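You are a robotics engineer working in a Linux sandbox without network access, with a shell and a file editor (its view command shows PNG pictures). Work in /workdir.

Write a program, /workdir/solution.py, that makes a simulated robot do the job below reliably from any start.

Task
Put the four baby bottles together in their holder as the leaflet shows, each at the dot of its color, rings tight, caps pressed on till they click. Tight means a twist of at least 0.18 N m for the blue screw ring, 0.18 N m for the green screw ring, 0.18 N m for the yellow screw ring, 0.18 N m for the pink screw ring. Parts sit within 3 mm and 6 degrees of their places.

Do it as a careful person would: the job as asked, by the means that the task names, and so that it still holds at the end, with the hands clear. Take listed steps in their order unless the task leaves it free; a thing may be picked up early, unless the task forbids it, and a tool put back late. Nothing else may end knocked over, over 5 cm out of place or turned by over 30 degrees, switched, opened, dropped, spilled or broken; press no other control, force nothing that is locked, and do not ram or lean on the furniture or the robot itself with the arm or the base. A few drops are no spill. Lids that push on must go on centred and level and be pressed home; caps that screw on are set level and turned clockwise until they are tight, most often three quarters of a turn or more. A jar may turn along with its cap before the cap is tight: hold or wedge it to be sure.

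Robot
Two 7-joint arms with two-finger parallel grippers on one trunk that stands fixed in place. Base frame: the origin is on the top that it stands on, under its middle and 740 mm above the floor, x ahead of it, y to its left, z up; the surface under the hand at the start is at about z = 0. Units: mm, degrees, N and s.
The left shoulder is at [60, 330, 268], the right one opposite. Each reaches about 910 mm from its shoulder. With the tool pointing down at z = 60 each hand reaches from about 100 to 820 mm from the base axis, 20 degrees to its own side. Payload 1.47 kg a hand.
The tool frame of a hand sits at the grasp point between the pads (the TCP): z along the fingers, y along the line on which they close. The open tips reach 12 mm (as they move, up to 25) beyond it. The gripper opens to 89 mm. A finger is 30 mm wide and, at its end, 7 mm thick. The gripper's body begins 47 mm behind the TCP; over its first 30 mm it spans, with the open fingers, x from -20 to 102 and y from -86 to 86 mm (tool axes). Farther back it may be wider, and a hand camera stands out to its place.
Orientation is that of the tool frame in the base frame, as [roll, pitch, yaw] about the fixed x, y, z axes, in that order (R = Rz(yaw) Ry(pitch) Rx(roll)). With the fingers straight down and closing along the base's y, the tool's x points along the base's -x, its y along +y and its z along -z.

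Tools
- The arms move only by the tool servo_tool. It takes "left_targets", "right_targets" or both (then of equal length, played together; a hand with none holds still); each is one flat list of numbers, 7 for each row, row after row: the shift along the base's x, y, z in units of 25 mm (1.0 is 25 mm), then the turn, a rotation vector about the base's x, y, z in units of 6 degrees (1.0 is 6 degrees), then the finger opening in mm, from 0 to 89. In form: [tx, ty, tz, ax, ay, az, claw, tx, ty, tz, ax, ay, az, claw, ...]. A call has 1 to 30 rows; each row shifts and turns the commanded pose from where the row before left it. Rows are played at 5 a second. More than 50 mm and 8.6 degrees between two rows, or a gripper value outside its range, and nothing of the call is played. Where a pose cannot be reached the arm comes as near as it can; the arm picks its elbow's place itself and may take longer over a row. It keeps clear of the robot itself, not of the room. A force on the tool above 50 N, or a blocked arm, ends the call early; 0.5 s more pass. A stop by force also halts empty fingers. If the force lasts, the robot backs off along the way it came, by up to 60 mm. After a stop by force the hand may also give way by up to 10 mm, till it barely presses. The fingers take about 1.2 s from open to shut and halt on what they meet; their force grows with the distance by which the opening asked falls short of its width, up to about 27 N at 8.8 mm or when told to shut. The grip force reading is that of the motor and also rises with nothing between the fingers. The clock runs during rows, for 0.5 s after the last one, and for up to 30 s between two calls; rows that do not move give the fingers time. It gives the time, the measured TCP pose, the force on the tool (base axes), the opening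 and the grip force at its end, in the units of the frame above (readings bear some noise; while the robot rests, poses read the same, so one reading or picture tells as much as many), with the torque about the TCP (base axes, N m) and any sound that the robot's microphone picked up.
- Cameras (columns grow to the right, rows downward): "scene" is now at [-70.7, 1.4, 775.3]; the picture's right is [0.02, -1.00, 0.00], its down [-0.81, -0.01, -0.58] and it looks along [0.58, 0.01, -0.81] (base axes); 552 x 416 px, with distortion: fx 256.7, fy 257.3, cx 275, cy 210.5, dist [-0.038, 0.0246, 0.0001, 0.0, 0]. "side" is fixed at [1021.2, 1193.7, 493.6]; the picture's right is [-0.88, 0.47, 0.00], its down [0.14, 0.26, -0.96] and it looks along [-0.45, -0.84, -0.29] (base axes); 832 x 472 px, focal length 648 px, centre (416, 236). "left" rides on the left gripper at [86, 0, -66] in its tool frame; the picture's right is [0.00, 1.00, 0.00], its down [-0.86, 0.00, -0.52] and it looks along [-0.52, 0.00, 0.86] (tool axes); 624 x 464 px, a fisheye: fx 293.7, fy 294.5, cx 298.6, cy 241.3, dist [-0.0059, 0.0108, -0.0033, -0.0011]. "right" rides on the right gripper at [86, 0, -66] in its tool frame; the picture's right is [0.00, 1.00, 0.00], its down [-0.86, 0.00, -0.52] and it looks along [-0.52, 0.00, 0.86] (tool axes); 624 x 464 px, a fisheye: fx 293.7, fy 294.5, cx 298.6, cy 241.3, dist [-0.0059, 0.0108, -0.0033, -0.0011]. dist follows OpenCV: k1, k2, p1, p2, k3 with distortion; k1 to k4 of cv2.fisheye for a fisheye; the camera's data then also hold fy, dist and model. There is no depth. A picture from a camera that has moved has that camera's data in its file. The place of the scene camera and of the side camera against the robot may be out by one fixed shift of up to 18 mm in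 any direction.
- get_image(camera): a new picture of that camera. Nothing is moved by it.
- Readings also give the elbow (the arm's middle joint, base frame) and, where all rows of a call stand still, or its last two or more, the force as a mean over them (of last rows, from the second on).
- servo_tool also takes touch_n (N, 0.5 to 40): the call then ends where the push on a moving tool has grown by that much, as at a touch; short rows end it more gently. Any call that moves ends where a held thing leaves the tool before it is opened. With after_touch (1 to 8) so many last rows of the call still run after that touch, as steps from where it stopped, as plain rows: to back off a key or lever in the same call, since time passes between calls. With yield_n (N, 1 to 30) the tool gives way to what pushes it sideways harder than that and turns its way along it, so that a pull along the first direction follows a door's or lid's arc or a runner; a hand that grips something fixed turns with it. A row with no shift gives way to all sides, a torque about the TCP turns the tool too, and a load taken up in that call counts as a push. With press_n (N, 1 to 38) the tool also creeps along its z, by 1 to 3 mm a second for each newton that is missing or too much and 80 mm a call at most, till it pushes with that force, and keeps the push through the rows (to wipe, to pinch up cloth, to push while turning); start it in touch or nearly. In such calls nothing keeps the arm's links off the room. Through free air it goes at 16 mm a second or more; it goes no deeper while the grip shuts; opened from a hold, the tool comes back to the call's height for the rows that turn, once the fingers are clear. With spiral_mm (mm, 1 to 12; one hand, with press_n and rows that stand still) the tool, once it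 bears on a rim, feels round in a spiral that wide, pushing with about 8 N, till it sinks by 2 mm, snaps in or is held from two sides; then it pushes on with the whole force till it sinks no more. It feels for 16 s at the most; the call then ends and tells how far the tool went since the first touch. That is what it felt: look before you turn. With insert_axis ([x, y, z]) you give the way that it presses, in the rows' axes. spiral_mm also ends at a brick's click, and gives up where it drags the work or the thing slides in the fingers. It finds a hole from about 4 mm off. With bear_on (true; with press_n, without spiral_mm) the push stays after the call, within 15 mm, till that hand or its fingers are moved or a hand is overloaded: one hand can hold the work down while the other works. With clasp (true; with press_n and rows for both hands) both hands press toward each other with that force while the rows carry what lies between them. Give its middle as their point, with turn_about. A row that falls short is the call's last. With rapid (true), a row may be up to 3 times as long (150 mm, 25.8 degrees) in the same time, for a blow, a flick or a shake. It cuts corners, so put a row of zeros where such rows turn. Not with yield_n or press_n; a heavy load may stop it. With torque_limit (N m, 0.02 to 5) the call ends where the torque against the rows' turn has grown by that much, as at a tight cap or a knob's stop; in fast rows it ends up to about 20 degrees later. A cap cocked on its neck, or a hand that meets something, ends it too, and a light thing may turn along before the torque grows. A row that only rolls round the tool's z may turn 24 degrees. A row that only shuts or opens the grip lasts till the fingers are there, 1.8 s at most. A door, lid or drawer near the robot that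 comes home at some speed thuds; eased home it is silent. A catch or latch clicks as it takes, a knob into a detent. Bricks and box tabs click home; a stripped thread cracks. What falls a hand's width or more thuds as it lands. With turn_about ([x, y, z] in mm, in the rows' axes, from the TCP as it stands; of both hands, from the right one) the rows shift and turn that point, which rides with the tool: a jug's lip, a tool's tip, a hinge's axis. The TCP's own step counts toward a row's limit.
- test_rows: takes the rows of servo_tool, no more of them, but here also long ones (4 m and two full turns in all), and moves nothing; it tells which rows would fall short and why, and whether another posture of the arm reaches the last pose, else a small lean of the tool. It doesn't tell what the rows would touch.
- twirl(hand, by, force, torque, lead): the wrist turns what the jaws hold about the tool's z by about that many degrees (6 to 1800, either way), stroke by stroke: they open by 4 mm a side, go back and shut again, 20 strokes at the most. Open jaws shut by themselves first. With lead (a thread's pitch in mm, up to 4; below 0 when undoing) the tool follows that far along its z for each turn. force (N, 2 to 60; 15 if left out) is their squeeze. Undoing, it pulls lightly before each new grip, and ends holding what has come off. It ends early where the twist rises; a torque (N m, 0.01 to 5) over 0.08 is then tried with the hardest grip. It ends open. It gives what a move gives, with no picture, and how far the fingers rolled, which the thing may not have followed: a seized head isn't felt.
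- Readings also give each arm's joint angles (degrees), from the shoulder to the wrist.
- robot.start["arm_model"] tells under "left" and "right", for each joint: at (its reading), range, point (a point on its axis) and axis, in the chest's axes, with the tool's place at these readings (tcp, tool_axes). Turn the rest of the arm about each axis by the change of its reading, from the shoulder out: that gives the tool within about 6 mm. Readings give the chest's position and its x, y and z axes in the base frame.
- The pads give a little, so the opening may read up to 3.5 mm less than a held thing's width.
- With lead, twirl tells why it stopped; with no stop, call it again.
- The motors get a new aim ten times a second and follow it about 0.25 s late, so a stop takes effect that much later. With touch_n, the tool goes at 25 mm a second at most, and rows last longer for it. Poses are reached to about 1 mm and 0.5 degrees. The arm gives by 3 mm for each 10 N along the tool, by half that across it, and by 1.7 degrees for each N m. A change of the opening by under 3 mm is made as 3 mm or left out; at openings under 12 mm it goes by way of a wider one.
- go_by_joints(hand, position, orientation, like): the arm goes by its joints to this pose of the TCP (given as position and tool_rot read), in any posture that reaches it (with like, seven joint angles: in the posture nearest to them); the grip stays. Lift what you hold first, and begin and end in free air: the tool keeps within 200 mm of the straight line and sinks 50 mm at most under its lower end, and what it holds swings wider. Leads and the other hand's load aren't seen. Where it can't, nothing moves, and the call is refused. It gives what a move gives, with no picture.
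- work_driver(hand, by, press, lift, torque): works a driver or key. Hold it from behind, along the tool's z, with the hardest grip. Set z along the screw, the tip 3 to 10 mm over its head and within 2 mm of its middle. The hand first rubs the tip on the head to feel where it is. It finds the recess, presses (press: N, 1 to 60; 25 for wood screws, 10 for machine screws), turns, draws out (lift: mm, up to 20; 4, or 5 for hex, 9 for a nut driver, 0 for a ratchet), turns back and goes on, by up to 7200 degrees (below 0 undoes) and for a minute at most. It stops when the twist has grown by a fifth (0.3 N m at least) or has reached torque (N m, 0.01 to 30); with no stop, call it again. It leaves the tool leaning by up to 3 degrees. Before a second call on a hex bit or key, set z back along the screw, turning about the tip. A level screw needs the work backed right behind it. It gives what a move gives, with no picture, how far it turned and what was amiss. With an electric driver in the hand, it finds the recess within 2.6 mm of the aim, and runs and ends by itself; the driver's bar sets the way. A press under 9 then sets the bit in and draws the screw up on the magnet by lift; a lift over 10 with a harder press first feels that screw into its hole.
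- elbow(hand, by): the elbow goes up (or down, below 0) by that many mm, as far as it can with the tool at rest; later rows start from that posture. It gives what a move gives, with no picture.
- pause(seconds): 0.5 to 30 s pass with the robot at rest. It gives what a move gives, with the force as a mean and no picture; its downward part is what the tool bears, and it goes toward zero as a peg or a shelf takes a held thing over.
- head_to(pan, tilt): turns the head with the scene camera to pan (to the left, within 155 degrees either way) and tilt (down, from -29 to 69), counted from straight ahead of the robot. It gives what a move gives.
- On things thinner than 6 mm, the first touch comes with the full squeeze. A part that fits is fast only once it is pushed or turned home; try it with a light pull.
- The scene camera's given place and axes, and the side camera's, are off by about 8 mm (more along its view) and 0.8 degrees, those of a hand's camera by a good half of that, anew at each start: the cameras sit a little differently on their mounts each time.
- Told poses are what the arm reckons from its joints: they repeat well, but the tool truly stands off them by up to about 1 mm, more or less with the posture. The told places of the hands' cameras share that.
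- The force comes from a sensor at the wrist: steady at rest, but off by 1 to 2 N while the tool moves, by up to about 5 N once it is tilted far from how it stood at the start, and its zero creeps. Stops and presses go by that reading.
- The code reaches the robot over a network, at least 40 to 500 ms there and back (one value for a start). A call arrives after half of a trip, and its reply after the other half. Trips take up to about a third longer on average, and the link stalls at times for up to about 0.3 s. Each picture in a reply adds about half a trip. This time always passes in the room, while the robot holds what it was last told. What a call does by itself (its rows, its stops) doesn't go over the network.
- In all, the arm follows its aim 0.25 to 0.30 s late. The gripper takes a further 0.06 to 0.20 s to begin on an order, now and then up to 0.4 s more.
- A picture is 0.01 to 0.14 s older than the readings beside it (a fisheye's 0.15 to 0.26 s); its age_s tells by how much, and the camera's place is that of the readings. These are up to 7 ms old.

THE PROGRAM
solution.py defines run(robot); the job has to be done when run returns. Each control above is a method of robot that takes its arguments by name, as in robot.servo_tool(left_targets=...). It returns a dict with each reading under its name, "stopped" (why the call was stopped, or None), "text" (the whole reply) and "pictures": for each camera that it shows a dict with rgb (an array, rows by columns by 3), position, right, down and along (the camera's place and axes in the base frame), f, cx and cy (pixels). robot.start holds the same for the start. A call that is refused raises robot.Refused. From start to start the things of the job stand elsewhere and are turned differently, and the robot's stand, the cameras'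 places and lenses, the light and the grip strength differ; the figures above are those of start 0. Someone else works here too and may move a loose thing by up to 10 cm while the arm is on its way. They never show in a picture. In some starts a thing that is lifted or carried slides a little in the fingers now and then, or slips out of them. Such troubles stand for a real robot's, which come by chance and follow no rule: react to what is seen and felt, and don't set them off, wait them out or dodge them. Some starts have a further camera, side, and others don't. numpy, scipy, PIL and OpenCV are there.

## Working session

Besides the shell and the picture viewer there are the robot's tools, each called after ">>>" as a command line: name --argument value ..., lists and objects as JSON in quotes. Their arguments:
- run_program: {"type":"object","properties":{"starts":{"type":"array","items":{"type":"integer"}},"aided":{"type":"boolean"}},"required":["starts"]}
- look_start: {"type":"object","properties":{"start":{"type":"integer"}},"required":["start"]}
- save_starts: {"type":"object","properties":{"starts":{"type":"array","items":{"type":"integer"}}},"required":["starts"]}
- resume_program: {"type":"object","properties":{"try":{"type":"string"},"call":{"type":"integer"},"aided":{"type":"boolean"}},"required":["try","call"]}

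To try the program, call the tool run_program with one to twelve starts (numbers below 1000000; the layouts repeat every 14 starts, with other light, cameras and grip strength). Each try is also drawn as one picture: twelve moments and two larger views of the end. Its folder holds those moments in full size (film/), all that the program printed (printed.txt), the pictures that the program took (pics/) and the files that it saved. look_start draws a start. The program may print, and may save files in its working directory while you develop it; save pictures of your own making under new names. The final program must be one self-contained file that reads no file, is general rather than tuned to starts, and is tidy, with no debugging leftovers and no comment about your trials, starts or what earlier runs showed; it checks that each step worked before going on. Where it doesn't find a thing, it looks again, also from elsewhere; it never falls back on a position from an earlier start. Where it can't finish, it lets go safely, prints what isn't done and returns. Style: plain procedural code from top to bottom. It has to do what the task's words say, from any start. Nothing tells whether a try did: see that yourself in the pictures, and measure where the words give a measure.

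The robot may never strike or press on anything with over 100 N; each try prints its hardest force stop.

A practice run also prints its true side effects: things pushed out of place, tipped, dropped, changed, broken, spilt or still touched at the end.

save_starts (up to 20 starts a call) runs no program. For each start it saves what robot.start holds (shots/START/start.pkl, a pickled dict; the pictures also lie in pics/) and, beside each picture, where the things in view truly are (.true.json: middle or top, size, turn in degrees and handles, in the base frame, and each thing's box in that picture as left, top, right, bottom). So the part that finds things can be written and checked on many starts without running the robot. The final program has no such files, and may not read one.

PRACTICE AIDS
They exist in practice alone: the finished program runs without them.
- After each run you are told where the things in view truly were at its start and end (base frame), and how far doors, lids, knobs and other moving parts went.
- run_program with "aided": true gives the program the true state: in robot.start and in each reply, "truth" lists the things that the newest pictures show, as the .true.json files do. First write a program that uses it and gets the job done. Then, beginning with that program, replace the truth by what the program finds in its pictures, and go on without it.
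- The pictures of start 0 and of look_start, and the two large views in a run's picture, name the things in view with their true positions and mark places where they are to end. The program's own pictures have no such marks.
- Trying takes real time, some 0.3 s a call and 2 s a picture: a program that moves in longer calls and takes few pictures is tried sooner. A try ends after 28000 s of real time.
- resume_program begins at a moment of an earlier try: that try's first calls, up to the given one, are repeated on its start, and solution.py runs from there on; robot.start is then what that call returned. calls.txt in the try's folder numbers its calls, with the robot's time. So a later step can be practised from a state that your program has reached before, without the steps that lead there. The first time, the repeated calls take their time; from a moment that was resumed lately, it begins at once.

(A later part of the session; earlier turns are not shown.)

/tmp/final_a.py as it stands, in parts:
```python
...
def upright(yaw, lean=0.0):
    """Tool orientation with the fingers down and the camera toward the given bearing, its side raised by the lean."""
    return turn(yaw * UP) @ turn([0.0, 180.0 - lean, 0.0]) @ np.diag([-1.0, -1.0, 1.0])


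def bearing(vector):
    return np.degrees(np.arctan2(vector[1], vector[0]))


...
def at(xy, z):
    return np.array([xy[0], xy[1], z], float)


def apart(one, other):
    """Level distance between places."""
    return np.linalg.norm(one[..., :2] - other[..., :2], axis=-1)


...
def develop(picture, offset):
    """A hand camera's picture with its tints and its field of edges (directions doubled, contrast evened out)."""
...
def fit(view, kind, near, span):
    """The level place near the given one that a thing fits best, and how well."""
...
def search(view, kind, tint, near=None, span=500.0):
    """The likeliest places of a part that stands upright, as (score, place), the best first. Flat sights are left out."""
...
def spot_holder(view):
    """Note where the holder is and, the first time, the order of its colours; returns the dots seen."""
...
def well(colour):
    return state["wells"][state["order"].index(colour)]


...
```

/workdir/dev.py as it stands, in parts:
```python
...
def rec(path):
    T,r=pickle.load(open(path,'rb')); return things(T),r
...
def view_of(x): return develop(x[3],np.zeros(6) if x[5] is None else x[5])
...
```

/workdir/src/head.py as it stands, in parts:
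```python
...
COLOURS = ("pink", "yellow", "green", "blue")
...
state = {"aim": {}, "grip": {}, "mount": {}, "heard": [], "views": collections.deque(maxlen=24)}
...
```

View /workdir/v/a.png

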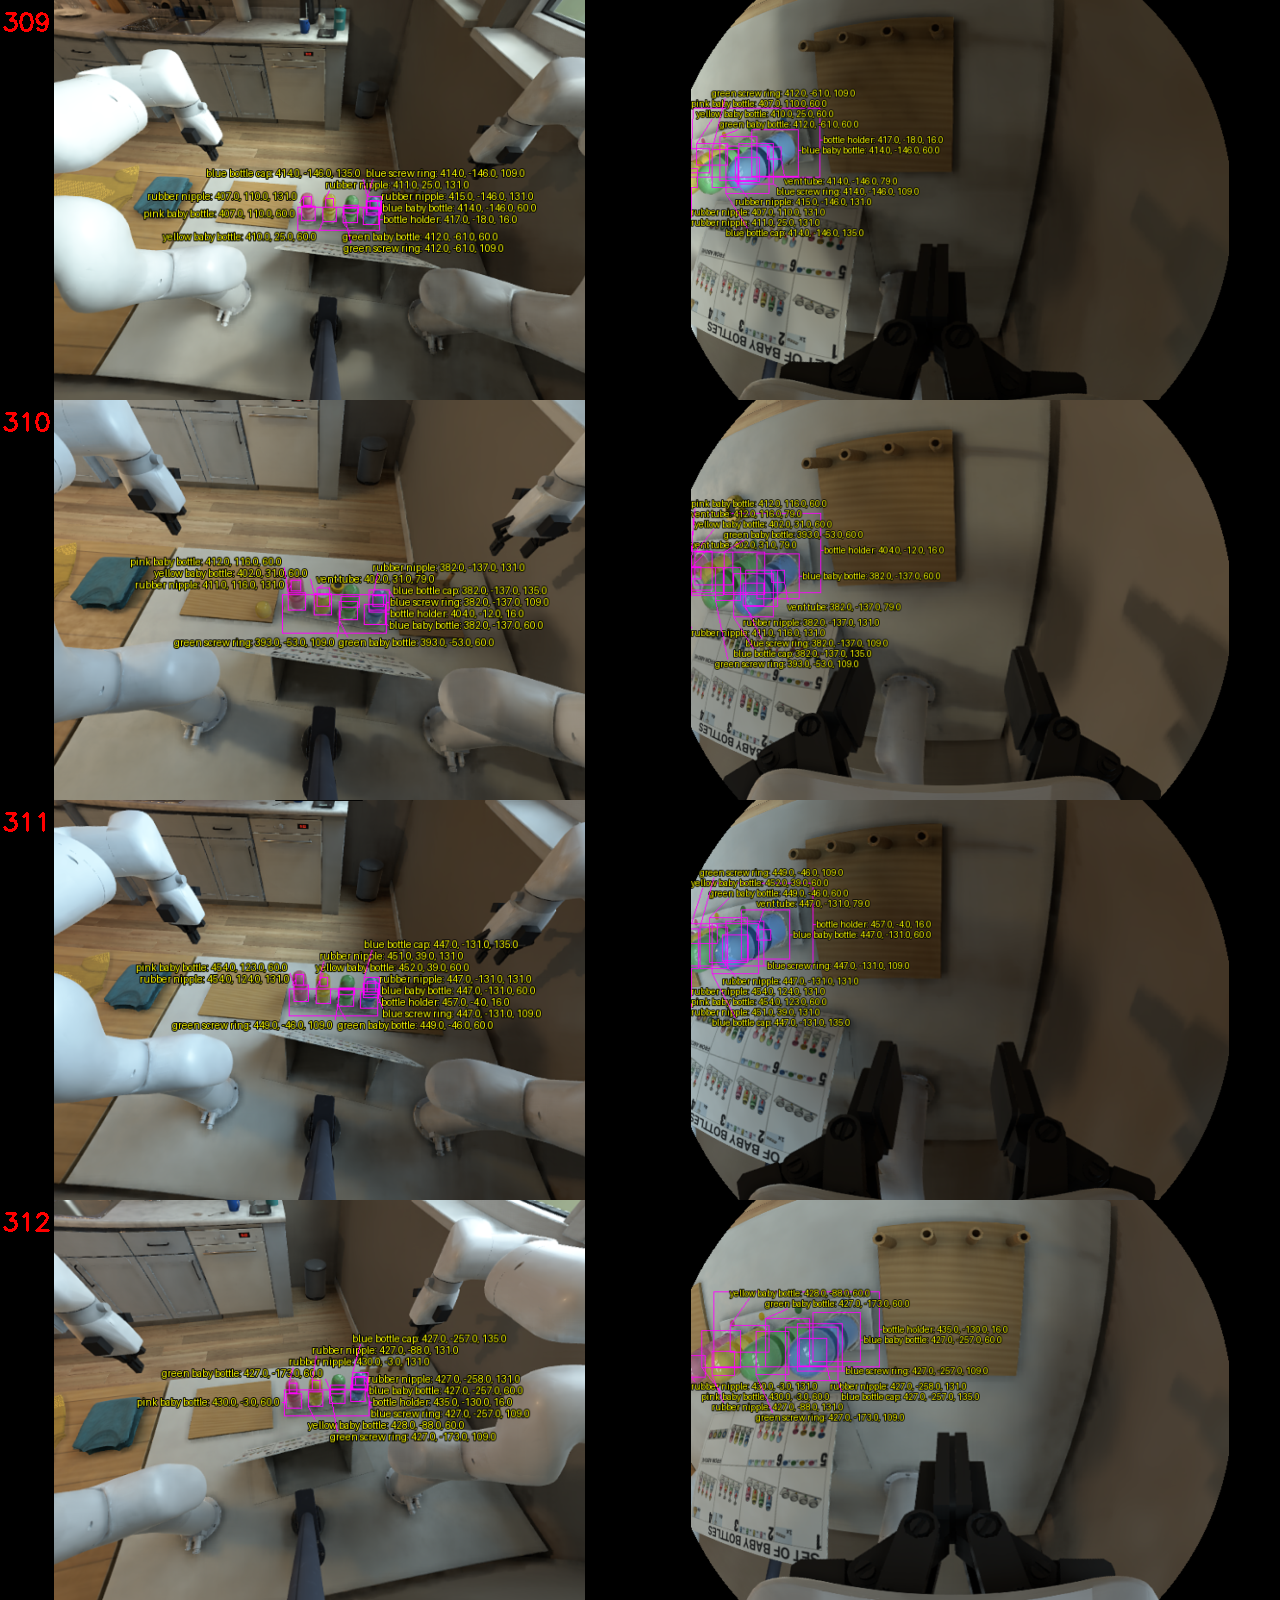

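```bash
cd /workdir && python3 - <<'E'
import cv2,numpy as np,glob
def lift(im): return np.clip(im*(235./max(60,np.percentile(im,99))),0,255).astype(np.uint8)
ims=[]
for s in range(309,319):
    f=cv2.imread(sorted(glob.glob(f'runs/049_start{s}/film/*.png'))[-1])
    p=sorted(glob.glob(f'runs/049_start{s}/pics/*.png'),key=lambda x:int(x.split('/')[-1].split('_')[0]))[-1]
    h=cv2.imread(p)
    c=f[215:345,300:500] if s==313 else f[150:280,230:430]
    a=cv2.resize(lift(c),(400,260),interpolation=cv2.INTER_CUBIC); b=cv2.resize(lift(h[60:380,60:560]),(406,260),interpolation=cv2.INTER_AREA)
    im=np.hstack([a,b]); cv2.putText(im,str(s),(2,22),0,0.8,(0,0,255),2); ims.append(im)
cv2.imwrite('v/a.png',np.vstack([np.hstack(ims[i:i+2]) for i in range(0,10,2)]))
E
cat runs/049_start310/pics/$(ls runs/049_start310/pics | grep json | tail -1) | head -c 600; echo; cat > /tmp/tr.py <<'E'
import glob,json,sys,numpy as np
r=sys.argv[1]; T={int(l.split()[0]):l.split()[1] for l in open(r+'/calls.txt')}
for p in sorted(glob.glob(r+'/pics/*.json'),key=lambda x:int(x.split('/')[-1].split('_')[0])):
    n=p.split('/')[-1][:-5]; j=json.load(open(p))
    print(n,T.get(int(n.split('_')[0])),np.round(j['position']).astype(int).tolist() if 'position' in j else list(j))
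E
python3 /tmp/tr.py runs/049_start310 | sed 's/, /,/g' | sed -n '25,110p' | paste - - - 
```

```text
{"position": [450.0, -57.4, 266.5], "right": [-0.1126, -0.9936, 0.0021], "down": [-0.8505, 0.0975, 0.517], "along": [-0.5138, 0.0564, -0.856], "f": 293.7, "cx": 298.6, "cy": 241.3, "fy": 294.5, "dist": [-0.0059, 0.0108, -0.0033, -0.0011], "model": "fisheye", "age_s": 0.172}
094_right 145.2 [460,-357,206]	101_right 156.7 [449,-62,266]	110_right 171.5 [449,-62,267]
115_right 179.0 [438,-264,241]	117_right 181.5 [458,-265,207]	123_right 191.2 [458,23,266]
132_right 205.9 [459,22,266]	137_right 213.8 [615,-356,232]	139_right 217.1 [637,-355,194]
148_right 231.3 [442,-145,304]	158_right 248.3 [440,-146,266]	173_right 273.2 [615,-303,232]
175_right 276.1 [635,-302,193]	183_right 287.2 [467,108,304]	193_right 302.9 [468,109,266]
206_right 323.3 [613,-246,232]	208_right 326.5 [633,-245,193]	216_right 337.4 [449,-63,304]
226_right 371.4 [450,-62,266]	240_right 409.4 [618,-411,231]	242_right 412.8 [638,-411,194]
252_right 434.9 [458,22,266]	256_right 439.9 [552,-199,266]	258_right 442.2 [567,-107,266]
261_right 446.7 [489,-55,266]	289_left 503.1 [460,24,305]	299_left 518.3 [460,24,266]
312_left 538.9 [614,230,171]	314_left 543.0 [632,228,148]	319_left 550.6 [442,-142,267]
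329_left 567.5 [440,-144,267]	333_left 574.6 [612,314,172]	335_left 579.1 [632,310,148]
341_left 586.2 [468,108,267]	350_left 602.9 [469,108,267]	354_left 609.2 [612,394,171]
356_left 612.2 [632,396,148]	362_left 622.5 [452,-59,266]	371_left 635.1 [450,-60,267]
375_left 645.3 [612,481,172]	378_left 650.2 [632,478,149]	383_left 660.9 [458,24,266]
392_left 679.8 [459,23,267]	397_left 692.9 [530,396,166]	399_left 695.6 [548,395,126]
404_left 706.0 [442,-143,267]	412_left 721.2 [440,-144,267]	459_left 809.7 [529,312,166]
461_left 814.1 [548,312,126]	466_left 823.6 [468,109,267]	474_left 836.0 [470,110,267]
519_left 921.3 [528,241,166]	522_left 928.1 [547,246,126]	527_left 939.4 [450,-59,267]
535_left 952.5 [449,-58,267]	583_left 1020.6 [526,482,166]	585_left 1022.6 [549,480,126]
590_left 1029.5 [458,26,267]	609_left 1057.3 [459,25,267]	613_left 1067.5 [361,-35,266]
615_left 1075.2 [450,-8,267]	617_left 1080.4 [463,83,266]	620_left 1087.4 [377,113,267]
622_left 1092.6 [453,166,266]	624_left 1098.9 [437,257,267]	630_right 1114.9 [570,-107,266]
632_right 1119.9 [571,-15,266]	634_right 1123.3 [487,26,266]	638_left 1134.8 [542,277,386]
642_right 1141.2 [521,-396,386]	644_right 1145.2 [588,-95,386]	647_left 1147.9 [580,79,386]
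650_right 1149.6 [386,-89,386]	653_left 1160.9 [387,92,386]	656_left 1164.1 [397,144,267]
658_left 1168.8 [468,204,267]	660_left 1172.7 [443,294,267]	664_right 1177.7 [667,-329,386]
667_left 1188.1 [600,411,386]	700_left 1242.0 [501,-108,267]	706_right 1248.3 [569,-78,266]
708_right 1249.9 [566,15,266]	710_right 1253.3 [481,51,266]	714_right 1263.6 [578,-22,165]
716_right 1266.2 [605,-22,125]	721_right 1273.1 [459,25,266]	
```

View /workdir/v/a.png

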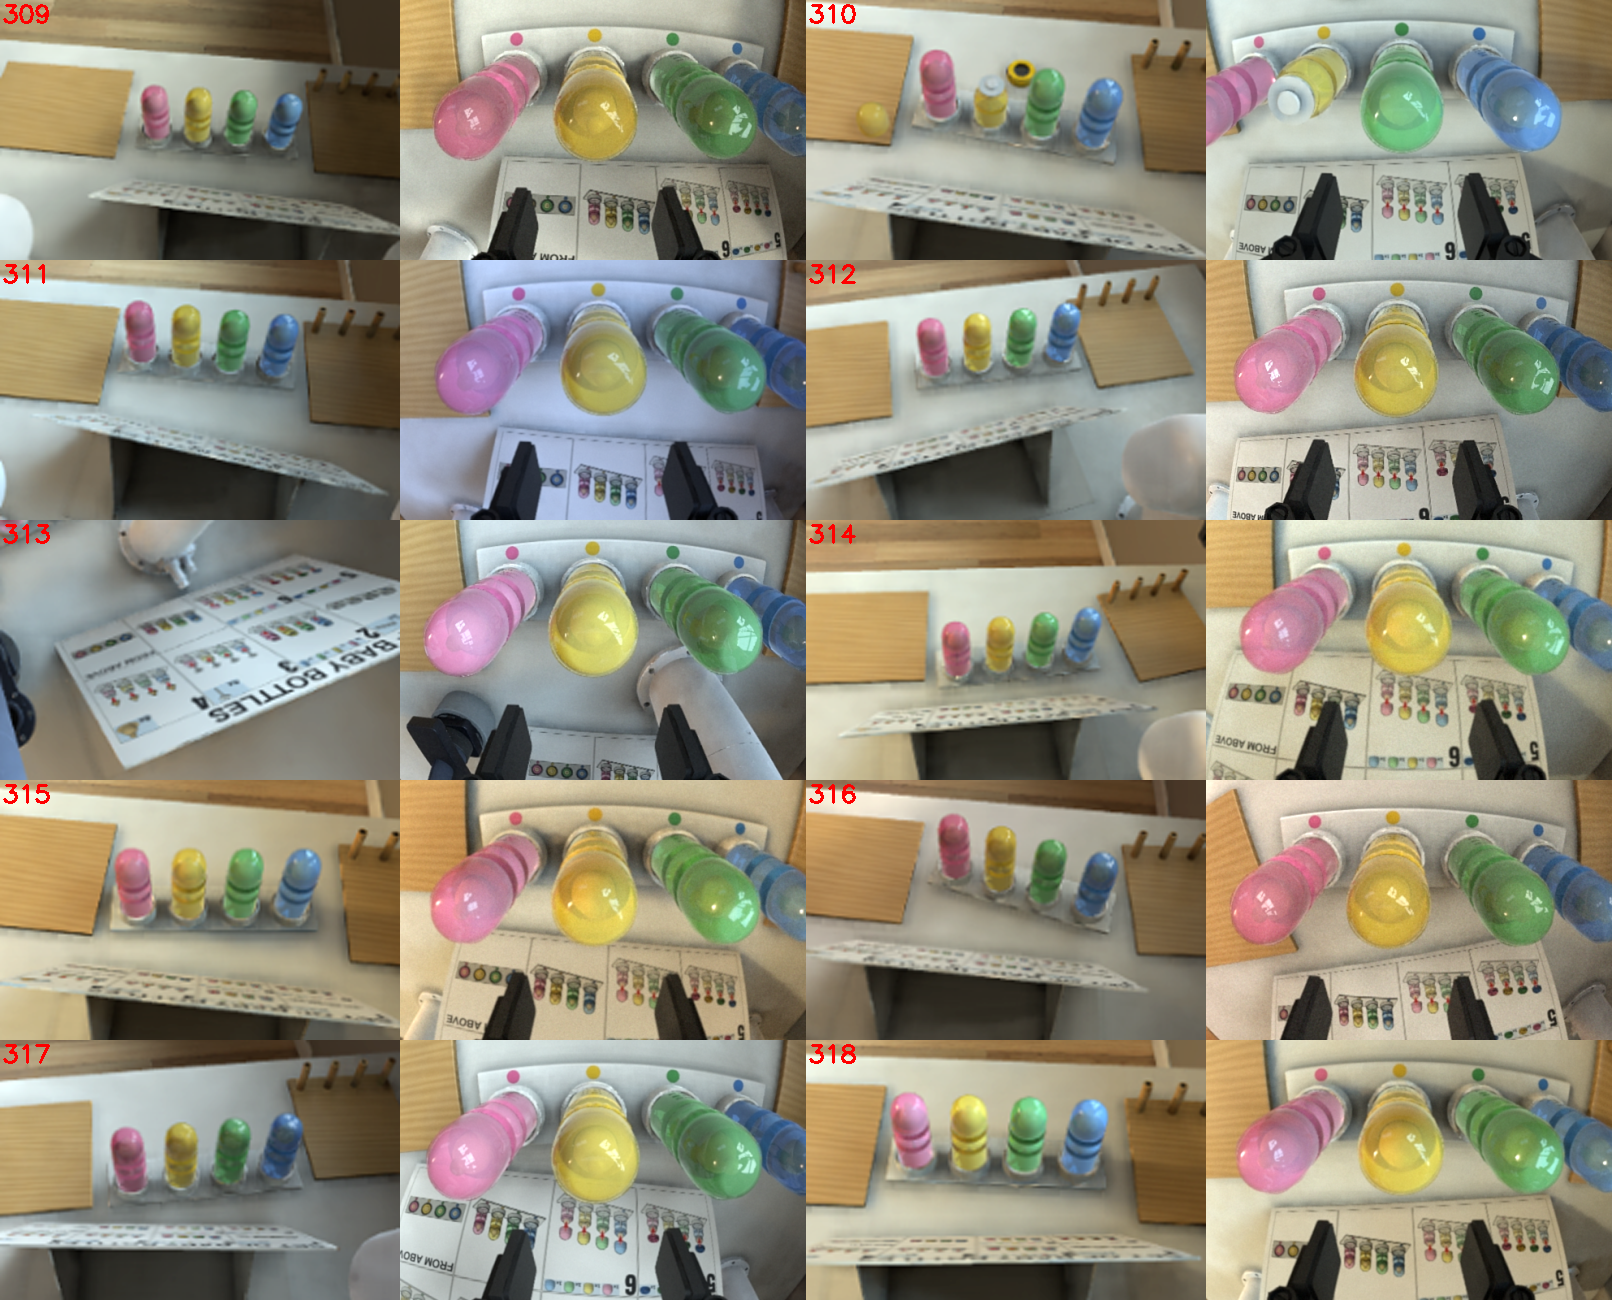

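```bash
cd /workdir && python3 - <<'E'
import cv2,numpy as np,glob
def lift(im): return np.clip(im*(235./max(60,np.percentile(im,99))),0,255).astype(np.uint8)
ims=[]
for n in (392,535,585,590,609,613,615,617):
    p=glob.glob(f'runs/049_start310/pics/{n}_*.png')[0]; im=cv2.resize(lift(cv2.imread(p)[40:420,100:520]),(400,362)); cv2.putText(im,str(n),(2,22),0,0.8,(0,0,255),2); ims.append(im)
cv2.imwrite('v/a.png',np.vstack([np.hstack(ims[i:i+4]) for i in range(0,8,4)]))
E
sed -n 588,612p runs/049_start310/calls.txt | paste - - - - -
cat > /tmp/tr2.py <<'E'
import glob,json,sys,numpy as np
# pictures grouped: each part should give hover, close, set-on and fasten looks
for s in range(309,319):
    r=f'runs/049_start{s}'; T={int(l.split()[0]):l.split()[1] for l in open(r+'/calls.txt')}
    P=[]
    for p in sorted(glob.glob(r+'/pics/*.json'),key=lambda x:int(x.split('/')[-1].split('_')[0])):
        n=p.split('/')[-1][:-5]; j=json.load(open(p))
        if n.split('_')[1] in ('left','right') and int(n.split('_')[0])>0: P.append((int(n.split('_')[0]),j['position'][2]))
    code=lambda z: 'S' if z>370 else 'c' if z>330 else 'T' if z>290 else 'o' if z>255 else 'h' if z>212 else 'l'
    print(s,len(P),''.join(code(z) for _,z in P))
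E
python3 /tmp/tr2.py
```

```text
588 1026.9 s go_by_joints	589 1027.0 s get_image	590 1029.5 s go_by_joints	591 1031.6 s go_by_joints	592 1031.7 s get_image
593 1034.4 s go_by_joints	594 1037.2 s go_by_joints	595 1037.3 s get_image	596 1041.8 s go_by_joints	597 1042.8 s servo_tool
598 1042.9 s get_image	599 1044.5 s servo_tool	600 1044.5 s get_image	601 1046.2 s servo_tool	602 1046.2 s get_image
603 1049.3 s servo_tool	604 1051.5 s go_by_joints	605 1053.1 s go_by_joints	606 1053.2 s get_image	607 1056.0 s go_by_joints
608 1057.1 s go_by_joints	609 1057.3 s get_image	610 1059.2 s go_by_joints	611 1064.2 s servo_tool	612 1066.2 s go_by_joints
309 91 STTchTTchSShloohloohloohloohlTohlTohlTohlTolloolloolloolloolloolloolloolloolloolloolloolloo
310 160 STTchTTchSShloohloohloohloohlTohlTohlTohlooooTolloolloolloolloolloolloolloolloooooooooooSSSSSSoooSSoooollooooolloooooolloooooolloooooolloooooolloooSlloolloolloo
311 106 SSSTTchTTchhloohloooooohloohloohloohlTohlTohloooohlTohlTollloolloolloolloolloolloolloolloolloolloolloolloo
312 95 SSTTchTTchhloohloohloohloohlTohlTohlTohlTollooolloolloolloolloolloolloolloolloolloolloolloolloo
313 112 SSTTchTTchhloohloohloohloohlTohlTohlTohlTollloolloolloolloolloollooooolloolloooolloolloolloTTTlloolloooolloolloo
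314 97 SSTTchTTchhloohloohloohloohlTohlTohlTohloooooooTolloolloolloolloolloolloolloolloolloolloolloolloo
315 91 STTchTTchSShloohloohloohloohlTohlTohlTohlTolloolloolloolloolloolloolloolloolloolloolloolloo
316 95 STTchTTchSShloohlooohloohloohlTohlTohlTohlTolloollllloolloolloolloolloolloolloolloolloolloolloo
317 99 SSTTchTTchhloohloohloohloohlTohlTohlTohlTolloolloolloolloollooooooooooolloolloolloolloolloolloolloo
318 91 STTchTTchSShloohloohloohloohlTohlTohlTohlTolloolloolloolloolloolloolloolloolloolloolloolloo
```

View /workdir/v/a.png

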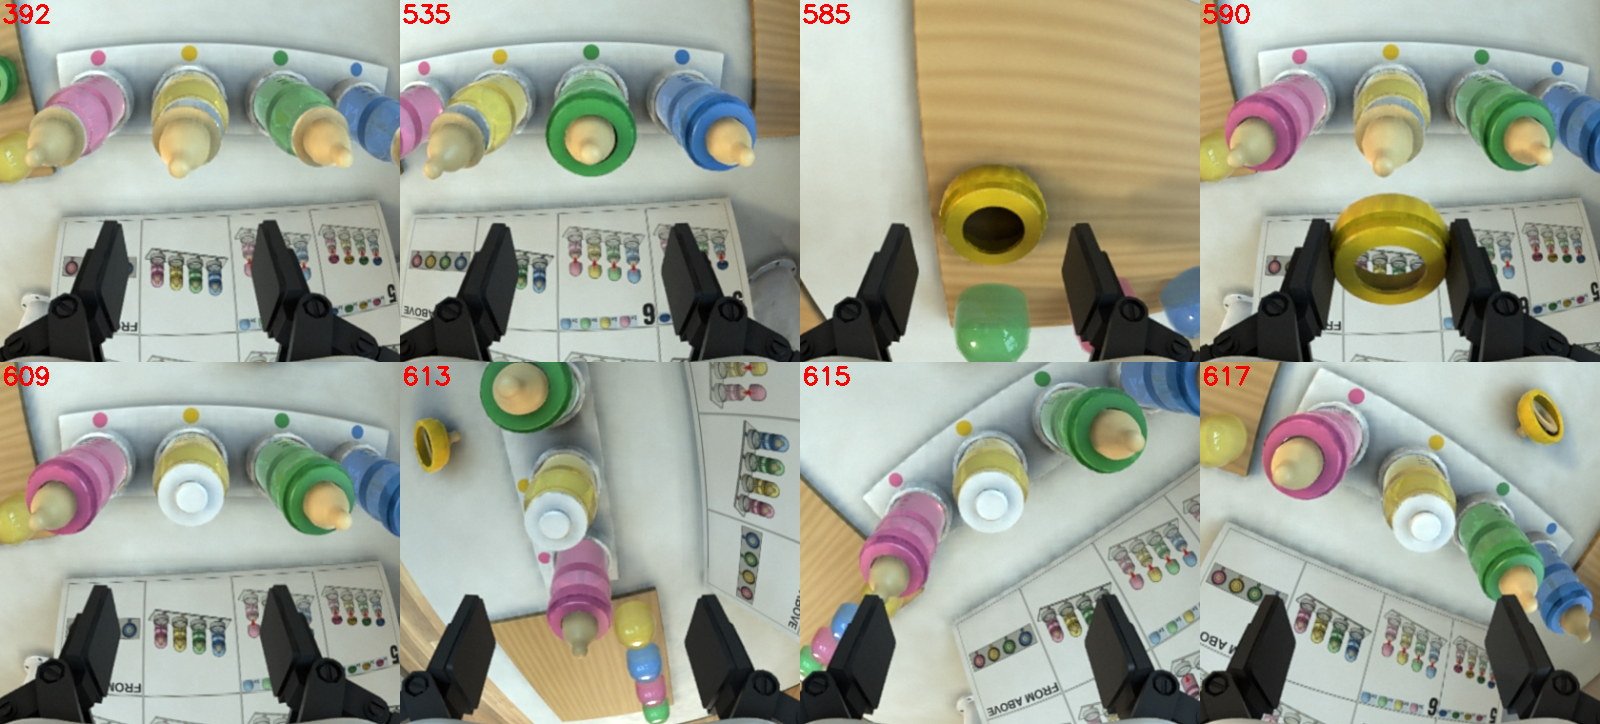

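```bash
cd /workdir && python3 - <<'E'
import cv2,numpy as np,glob
def lift(im): return np.clip(im*(235./max(60,np.percentile(im,99))),0,255).astype(np.uint8)
ims=[]
for n in (362,371,383,392):
    p=glob.glob(f'runs/049_start310/pics/{n}_*.png')[0]; im=cv2.resize(lift(cv2.imread(p)[60:400,190:410]),(396,612),interpolation=cv2.INTER_CUBIC); cv2.putText(im,str(n),(2,22),0,0.8,(0,0,255),2); ims.append(im)
cv2.imwrite('v/a.png',np.hstack(ims))
E
sed -n 378,394p runs/049_start310/calls.txt | paste - - - - -; echo; sed -n 357,372p runs/049_start310/calls.txt | paste - - - - -; python3 /tmp/tr.py runs/049_start317 | sed 's/, /,/g' | sed -n '62,80p' | paste - - -
for r in runs/04[127]_*; do awk -v r=${r#runs/} '/>mount/{k=$3} k=="(nipple"&&/<lower/{printf "%s ",$3}' $r/log.txt; done; echo; grep -h "nipple met" runs/0[34]*/log.txt | awk '{print $3,$4,$5,$6,$7}' | sort | uniq -c
```

```text
378 650.2 s servo_tool	379 655.0 s servo_tool	380 656.4 s servo_tool	381 657.6 s servo_tool	382 659.9 s servo_tool
383 660.9 s servo_tool	384 662.5 s servo_tool	385 664.8 s servo_tool	386 669.6 s servo_tool	387 671.2 s servo_tool
388 672.6 s servo_tool	389 674.9 s servo_tool	390 675.9 s servo_tool	391 677.5 s servo_tool	392 679.8 s servo_tool
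393 682.0 s servo_tool	394 686.8 s servo_tool			

357 614.5 s servo_tool	358 615.7 s servo_tool	359 618.3 s servo_tool	360 619.5 s servo_tool	361 621.0 s servo_tool
362 622.5 s servo_tool	363 623.5 s go_by_joints	364 623.5 s get_image	365 625.3 s servo_tool	366 626.4 s servo_tool
367 627.6 s servo_tool	368 630.0 s servo_tool	369 631.6 s servo_tool	370 633.9 s servo_tool	371 635.1 s servo_tool
372 640.0 s servo_tool				
355_left 576.8 [432,-63,267]	360_left 590.4 [529,297,166]	362_left 593.9 [548,297,126]
367_left 603.0 [434,-233,267]	375_left 615.5 [434,-232,266]	425_left 688.7 [434,-234,266]
437_left 707.4 [433,-234,266]	448_left 724.0 [434,-233,266]	460_left 743.3 [434,-233,266]
471_left 760.0 [433,-234,267]	483_left 783.0 [434,-233,267]	494_left 798.3 [433,-234,267]
506_left 820.9 [434,-234,267]	517_left 845.0 [433,-232,267]	532_left 874.1 [528,212,166]
534_left 878.9 [548,210,126]	539_left 888.4 [434,22,266]	547_left 901.9 [431,22,267]
594_left 992.9 [528,127,165]		
1.10 0.40 0.40 0.50 0.40 0.80 2.20 0.50 1.00 0.50 0.50 0.80 0.70 0.90 0.50 0.80 0.40 0.80 0.30 0.40 0.40 0.50 0.10 0.60 0.70 0.50 0.70 0.70 0.70 0.70 0.40 0.40 0.60 10.80 9.90 0.50 0.70 9.60 8.90 0.40 0.60 0.60 0.60 0.50 1.00 0.50 0.70 0.70 0.30 0.70 0.20 2.50 0.60 0.70 0.70 0.60 0.80 0.60 0.70 0.80 0.70 8.50 0.30 0.60 0.80 0.50 0.80 0.20 0.70 0.30 0.60 0.50 0.50 0.60 0.30 0.70 0.50 0.40 0.50 0.30 0.00 0.50 0.60 0.60 0.20 0.50 0.70 0.70 0.70 
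      2 the nipple met something 10
      1 the nipple met something 11
```

View /workdir/v/a.png

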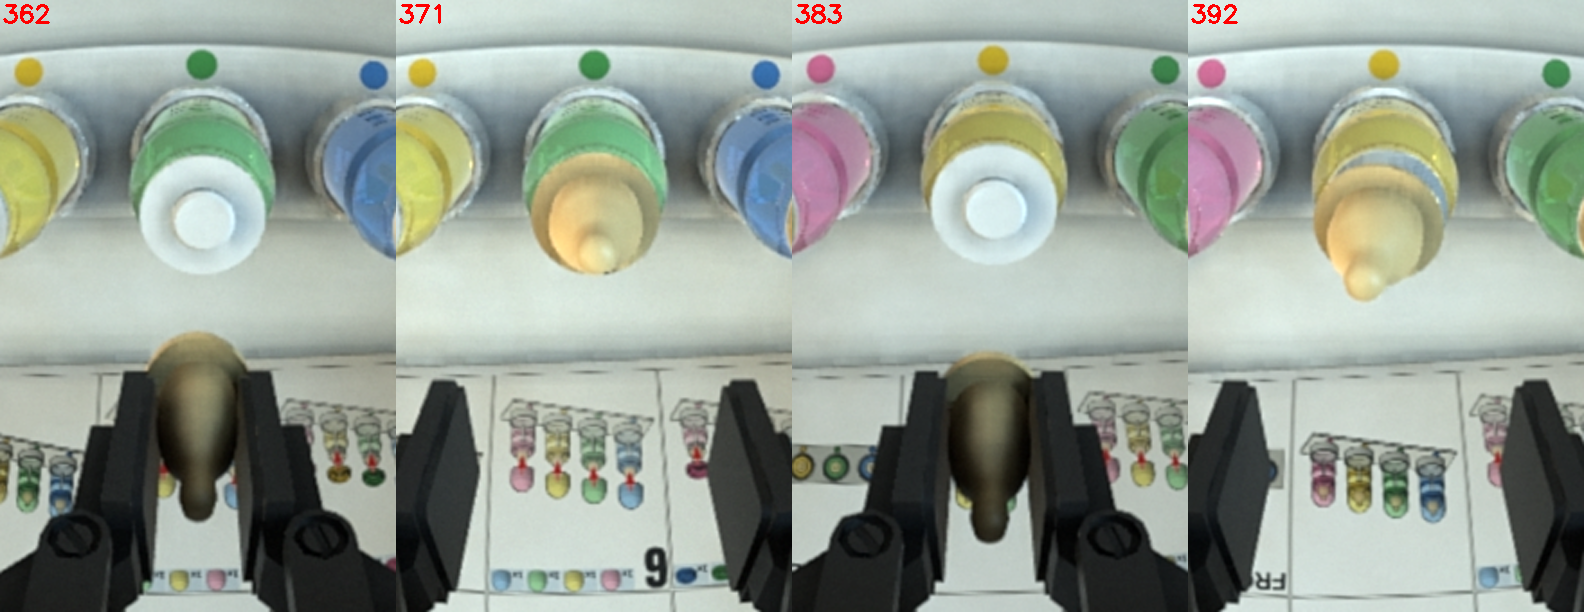

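```bash
cd /workdir && cat > /tmp/sl.py <<'E'
import glob,re,numpy as np
for f in sorted(glob.glob('runs/0[2-4]*/log.txt')):
    prev=None;ctx=''
    for l in open(f):
        if '>pick ' in l: prev=None; ctx='pick'
        if '>pick_fallen' in l or '>turn_over' in l: ctx='f'
        if ' TRUE ' in l and ctx=='pick':
            v=re.findall(r'\[[-0-9.,]*\]',l); d=np.array(eval(v[0]))-np.array(eval(v[1])); w=l.split()
            t=re.search(r'tilt (\S+)',l).group(1)
            if prev is not None and w[2] in('pick','overlook','set_on') and np.linalg.norm(d-prev)>2.5: print(f[5:-8],w[0],w[2],w[4],(d-prev).round(1),'tilt',t)
            if prev is None and np.linalg.norm(d[[0,2]])>3.5 and w[2] in('pick','overlook'): print(f[5:-8],w[0],w[2],w[4],'first',d.round(1),'tilt',t)
            prev=d
E
./py /tmp/sl.py | tail -50
cat > /tmp/ih.py <<'E'
from dev import *
import glob,json,sys
out=[]
for r in sorted(glob.glob('runs/04[127]_*'))[int(sys.argv[1])::2]:
    try: rec=pickle.load(open(r+'/rec.pkl','rb'))
    except: continue
    tube=None
    for i,x in enumerate(rec):
        ctx,job=x[0],x[1]
        if not job or job[0]!='nipple' or 'overlook' not in ctx: continue
        v=view_of(x); state.update(order=COLOURS,wells=x[6],facing=x[7]); state['middle']=x[6].mean(0)
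        if not spot_holder(v): continue
        w=well(job[1])
        if 'set_on' in ctx:
            tube=fit(v,'tube',at(w,40.),9.)[0]
            p,R=x[4]; e=p+R@x[8]; q,s=fit(v,'nipple',e,8.); held=((q-e)@R)[:2],s
        elif tube is not None:
            q,s=fit(v,'nipple',at(w,113.),3.); q2,s2=fit(v,'nipple',at(w,113.),9.)
            out.append((r[5:],i,*held[0],held[1],apart(q,tube),s,apart(q2,tube),apart(q2,w),s2))
pickle.dump(out,open(f'/tmp/ih{sys.argv[1]}.pkl','wb'))
E
./py /tmp/ih.py 0 & ./py /tmp/ih.py 1; wait; ./py - <<'E'
from dev import *
import json,glob
o=pickle.load(open('/tmp/ih0.pkl','rb'))+pickle.load(open('/tmp/ih1.pkl','rb')); a=np.array([x[2:] for x in o]); print(len(a),'dx dy s | off s | off9 offwell s9')
for q in (0,2,10,50,90,98,100): print(q,np.percentile(a,q,axis=0))
for x in o:
    if abs(x[2]-np.median(a[:,0]))>1.8 or x[7]>2.0 or x[9]<1.2: print(x[:2],np.array(x[2:]))
def V(n):
    j=json.load(open(glob.glob(f'runs/049_start310/pics/{n}_*.json')[0])); j={k:np.array(v) if isinstance(v,list) else v for k,v in j.items()}
    j['rgb']=cv2.imread(glob.glob(f'runs/049_start310/pics/{n}_*.png')[0])[...,::-1].copy(); return develop(j,np.zeros(6))
for a_,b_,c in ((362,371,'green'),(383,392,'yellow')):
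    v=V(a_); state.update(order=COLOURS); spot_holder(v); t=fit(v,'tube',at(well(c),40.),9.)
    R=upright(bearing(-v['told']['along'])); p=v['eye']-R@[86,0,-66]; e=p+R@[0,0,28.8]; q,s=fit(v,'nipple',e,8.); print('held',(q-e)@R,s)
    v=V(b_); spot_holder(v); print(t,well(c),fit(v,'nipple',at(well(c),113.),3.),fit(v,'nipple',at(well(c),113.),9.))
E
```

```text
030_start102 75 set_on baby [0.2 0.2 3.7] tilt 0
030_start150 135 pick baby first [ 0.1 -0.2  4.4] tilt 0
033_start168 481 pick nipple first [ 3.6 -0.2  0.5] tilt 0
033_start176 428 pick nipple first [ 1.2 -0.5  3.5] tilt 7
033_start177 489 pick screw first [ 0.1 -0.5 -5.3] tilt 0
033_start178 140 set_on baby [ 0.8 -0.9  6. ] tilt 0
035_start166 1764 pick bottle first [2.3 0.  9.7] tilt 180
035_start175 746 pick baby first [ 1.3  1.  14.1] tilt 1
036_start183 1766 pick bottle first [ 0.5  0.5 -3.7] tilt 0
047_start198 165 set_on baby [ 0.5 -0.9  5.7] tilt 0
047_start300 665 overlook nipple [ 2.5 -0.3 -2.4] tilt 2
047_start307 96 set_on baby [0.1 0.3 5.3] tilt 0
047_start307 157 pick baby first [-0.4  0.3 14.7] tilt 0
74 dx dy s | off s | off9 offwell s9
0 [-5.18 -6.14  0.28  0.06  1.17  0.06  0.2   1.17]
2 [-3.43 -5.18  0.3   0.12  1.21  0.12  0.28  1.21]
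10 [-0.24 -1.02  0.35  0.2   1.3   0.2   0.45  1.3 ]
50 [1.78 0.59 0.44 0.49 1.44 0.49 1.   1.44]
90 [2.83 2.49 0.53 1.02 1.63 1.02 1.44 1.63]
98 [5.29 6.69 0.57 1.54 1.75 1.54 1.99 1.75]
100 [7.99 7.15 0.65 1.68 1.79 1.68 2.26 1.79]
('041_start195', 50) [-0.05 -4.9   0.44  0.16  1.44  0.16  0.57  1.44]
('042_start301', 48) [4.36 0.64 0.45 0.57 1.49 0.57 0.2  1.49]
('041_start192', 63) [7.99 1.08 0.38 0.41 1.51 0.41 1.   1.51]
('041_start194', 48) [ 6.08 -0.08  0.34  0.97  1.52  0.97  0.89  1.52]
('041_start194', 56) [-4.26  3.04  0.34  0.18  1.53  0.18  1.08  1.53]
('041_start194', 60) [-2.46  1.67  0.45  0.41  1.3   0.41  0.57  1.3 ]
('041_start196', 52) [-0.33  2.58  0.54  0.1   1.44  0.1   1.41  1.44]
('041_start196', 56) [-2.16  2.53  0.55  1.16  1.35  1.16  2.26  1.35]
('041_start199', 60) [-1.02 -0.78  0.42  0.9   1.24  0.9   0.82  1.24]
('041_start211', 60) [1.97 1.05 0.3  0.29 1.18 0.29 0.45 1.18]
('042_start300', 54) [-1.92 -0.98  0.42  0.79  1.41  0.79  0.6   1.41]
('042_start300', 58) [-2.1  -1.2   0.39  0.97  1.42  0.97  0.28  1.42]
('042_start304', 61) [1.79 1.42 0.45 0.89 1.17 0.89 1.2  1.17]
('047_start305', 105) [-5.18  0.41  0.32  0.33  1.46  0.33  0.82  1.46]
held [ 8.35 -2.74  0.  ] 0.2837827864929869
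(array([399.01, -56.1 ,  40.  ]), np.float64(1.094417970198321)) [396.77 -55.05  10.8 ] (array([398.17, -56.05, 113.  ]), np.float64(1.0479518650288306)) (array([398.17, -56.05, 113.  ]), np.float64(1.0479518650288306))
held [8.11 0.42 0.  ] 0.505756883988746
(array([409.64,  27.48,  40.  ]), np.float64(1.1149726045682355)) [406.84  29.06  10.8 ] (array([404.04,  31.86, 113.  ]), np.float64(0.9538502543541116)) (array([404.04,  31.86, 113.  ]), np.float64(0.9538502543541116))
```

```bash
cd /workdir && cmp solution.py /tmp/final_a.py && echo same && wc -l solution.py src/*.py && ls | head -80
```

```text
same
  1427 solution.py
    40 src/collect.py
    86 src/debug.py
   112 src/fallen.py
    97 src/head.py
   754 src/job.py
   302 src/motion.py
   162 src/vision.py
  2980 total
Q3.pkl
add.py
build.sh
cal0.py
data.py
dev.py
e1.py
e10.py
e11.py
e2.py
e3.py
e4.py
e5.py
e6.py
e7.py
e8.py
e9.py
ed.py
kin.py
lg.sh
lib_dev.py
mk.sh
opt.py
pics
py
rc.sh
runs
shots
sm.sh
solution.py
src
start0
t1.py
t10.py
t2.py
t3.py
t4.py
t5.py
t6.py
t7.py
t8.py
t9.py
v
vr.py
vw.py
```

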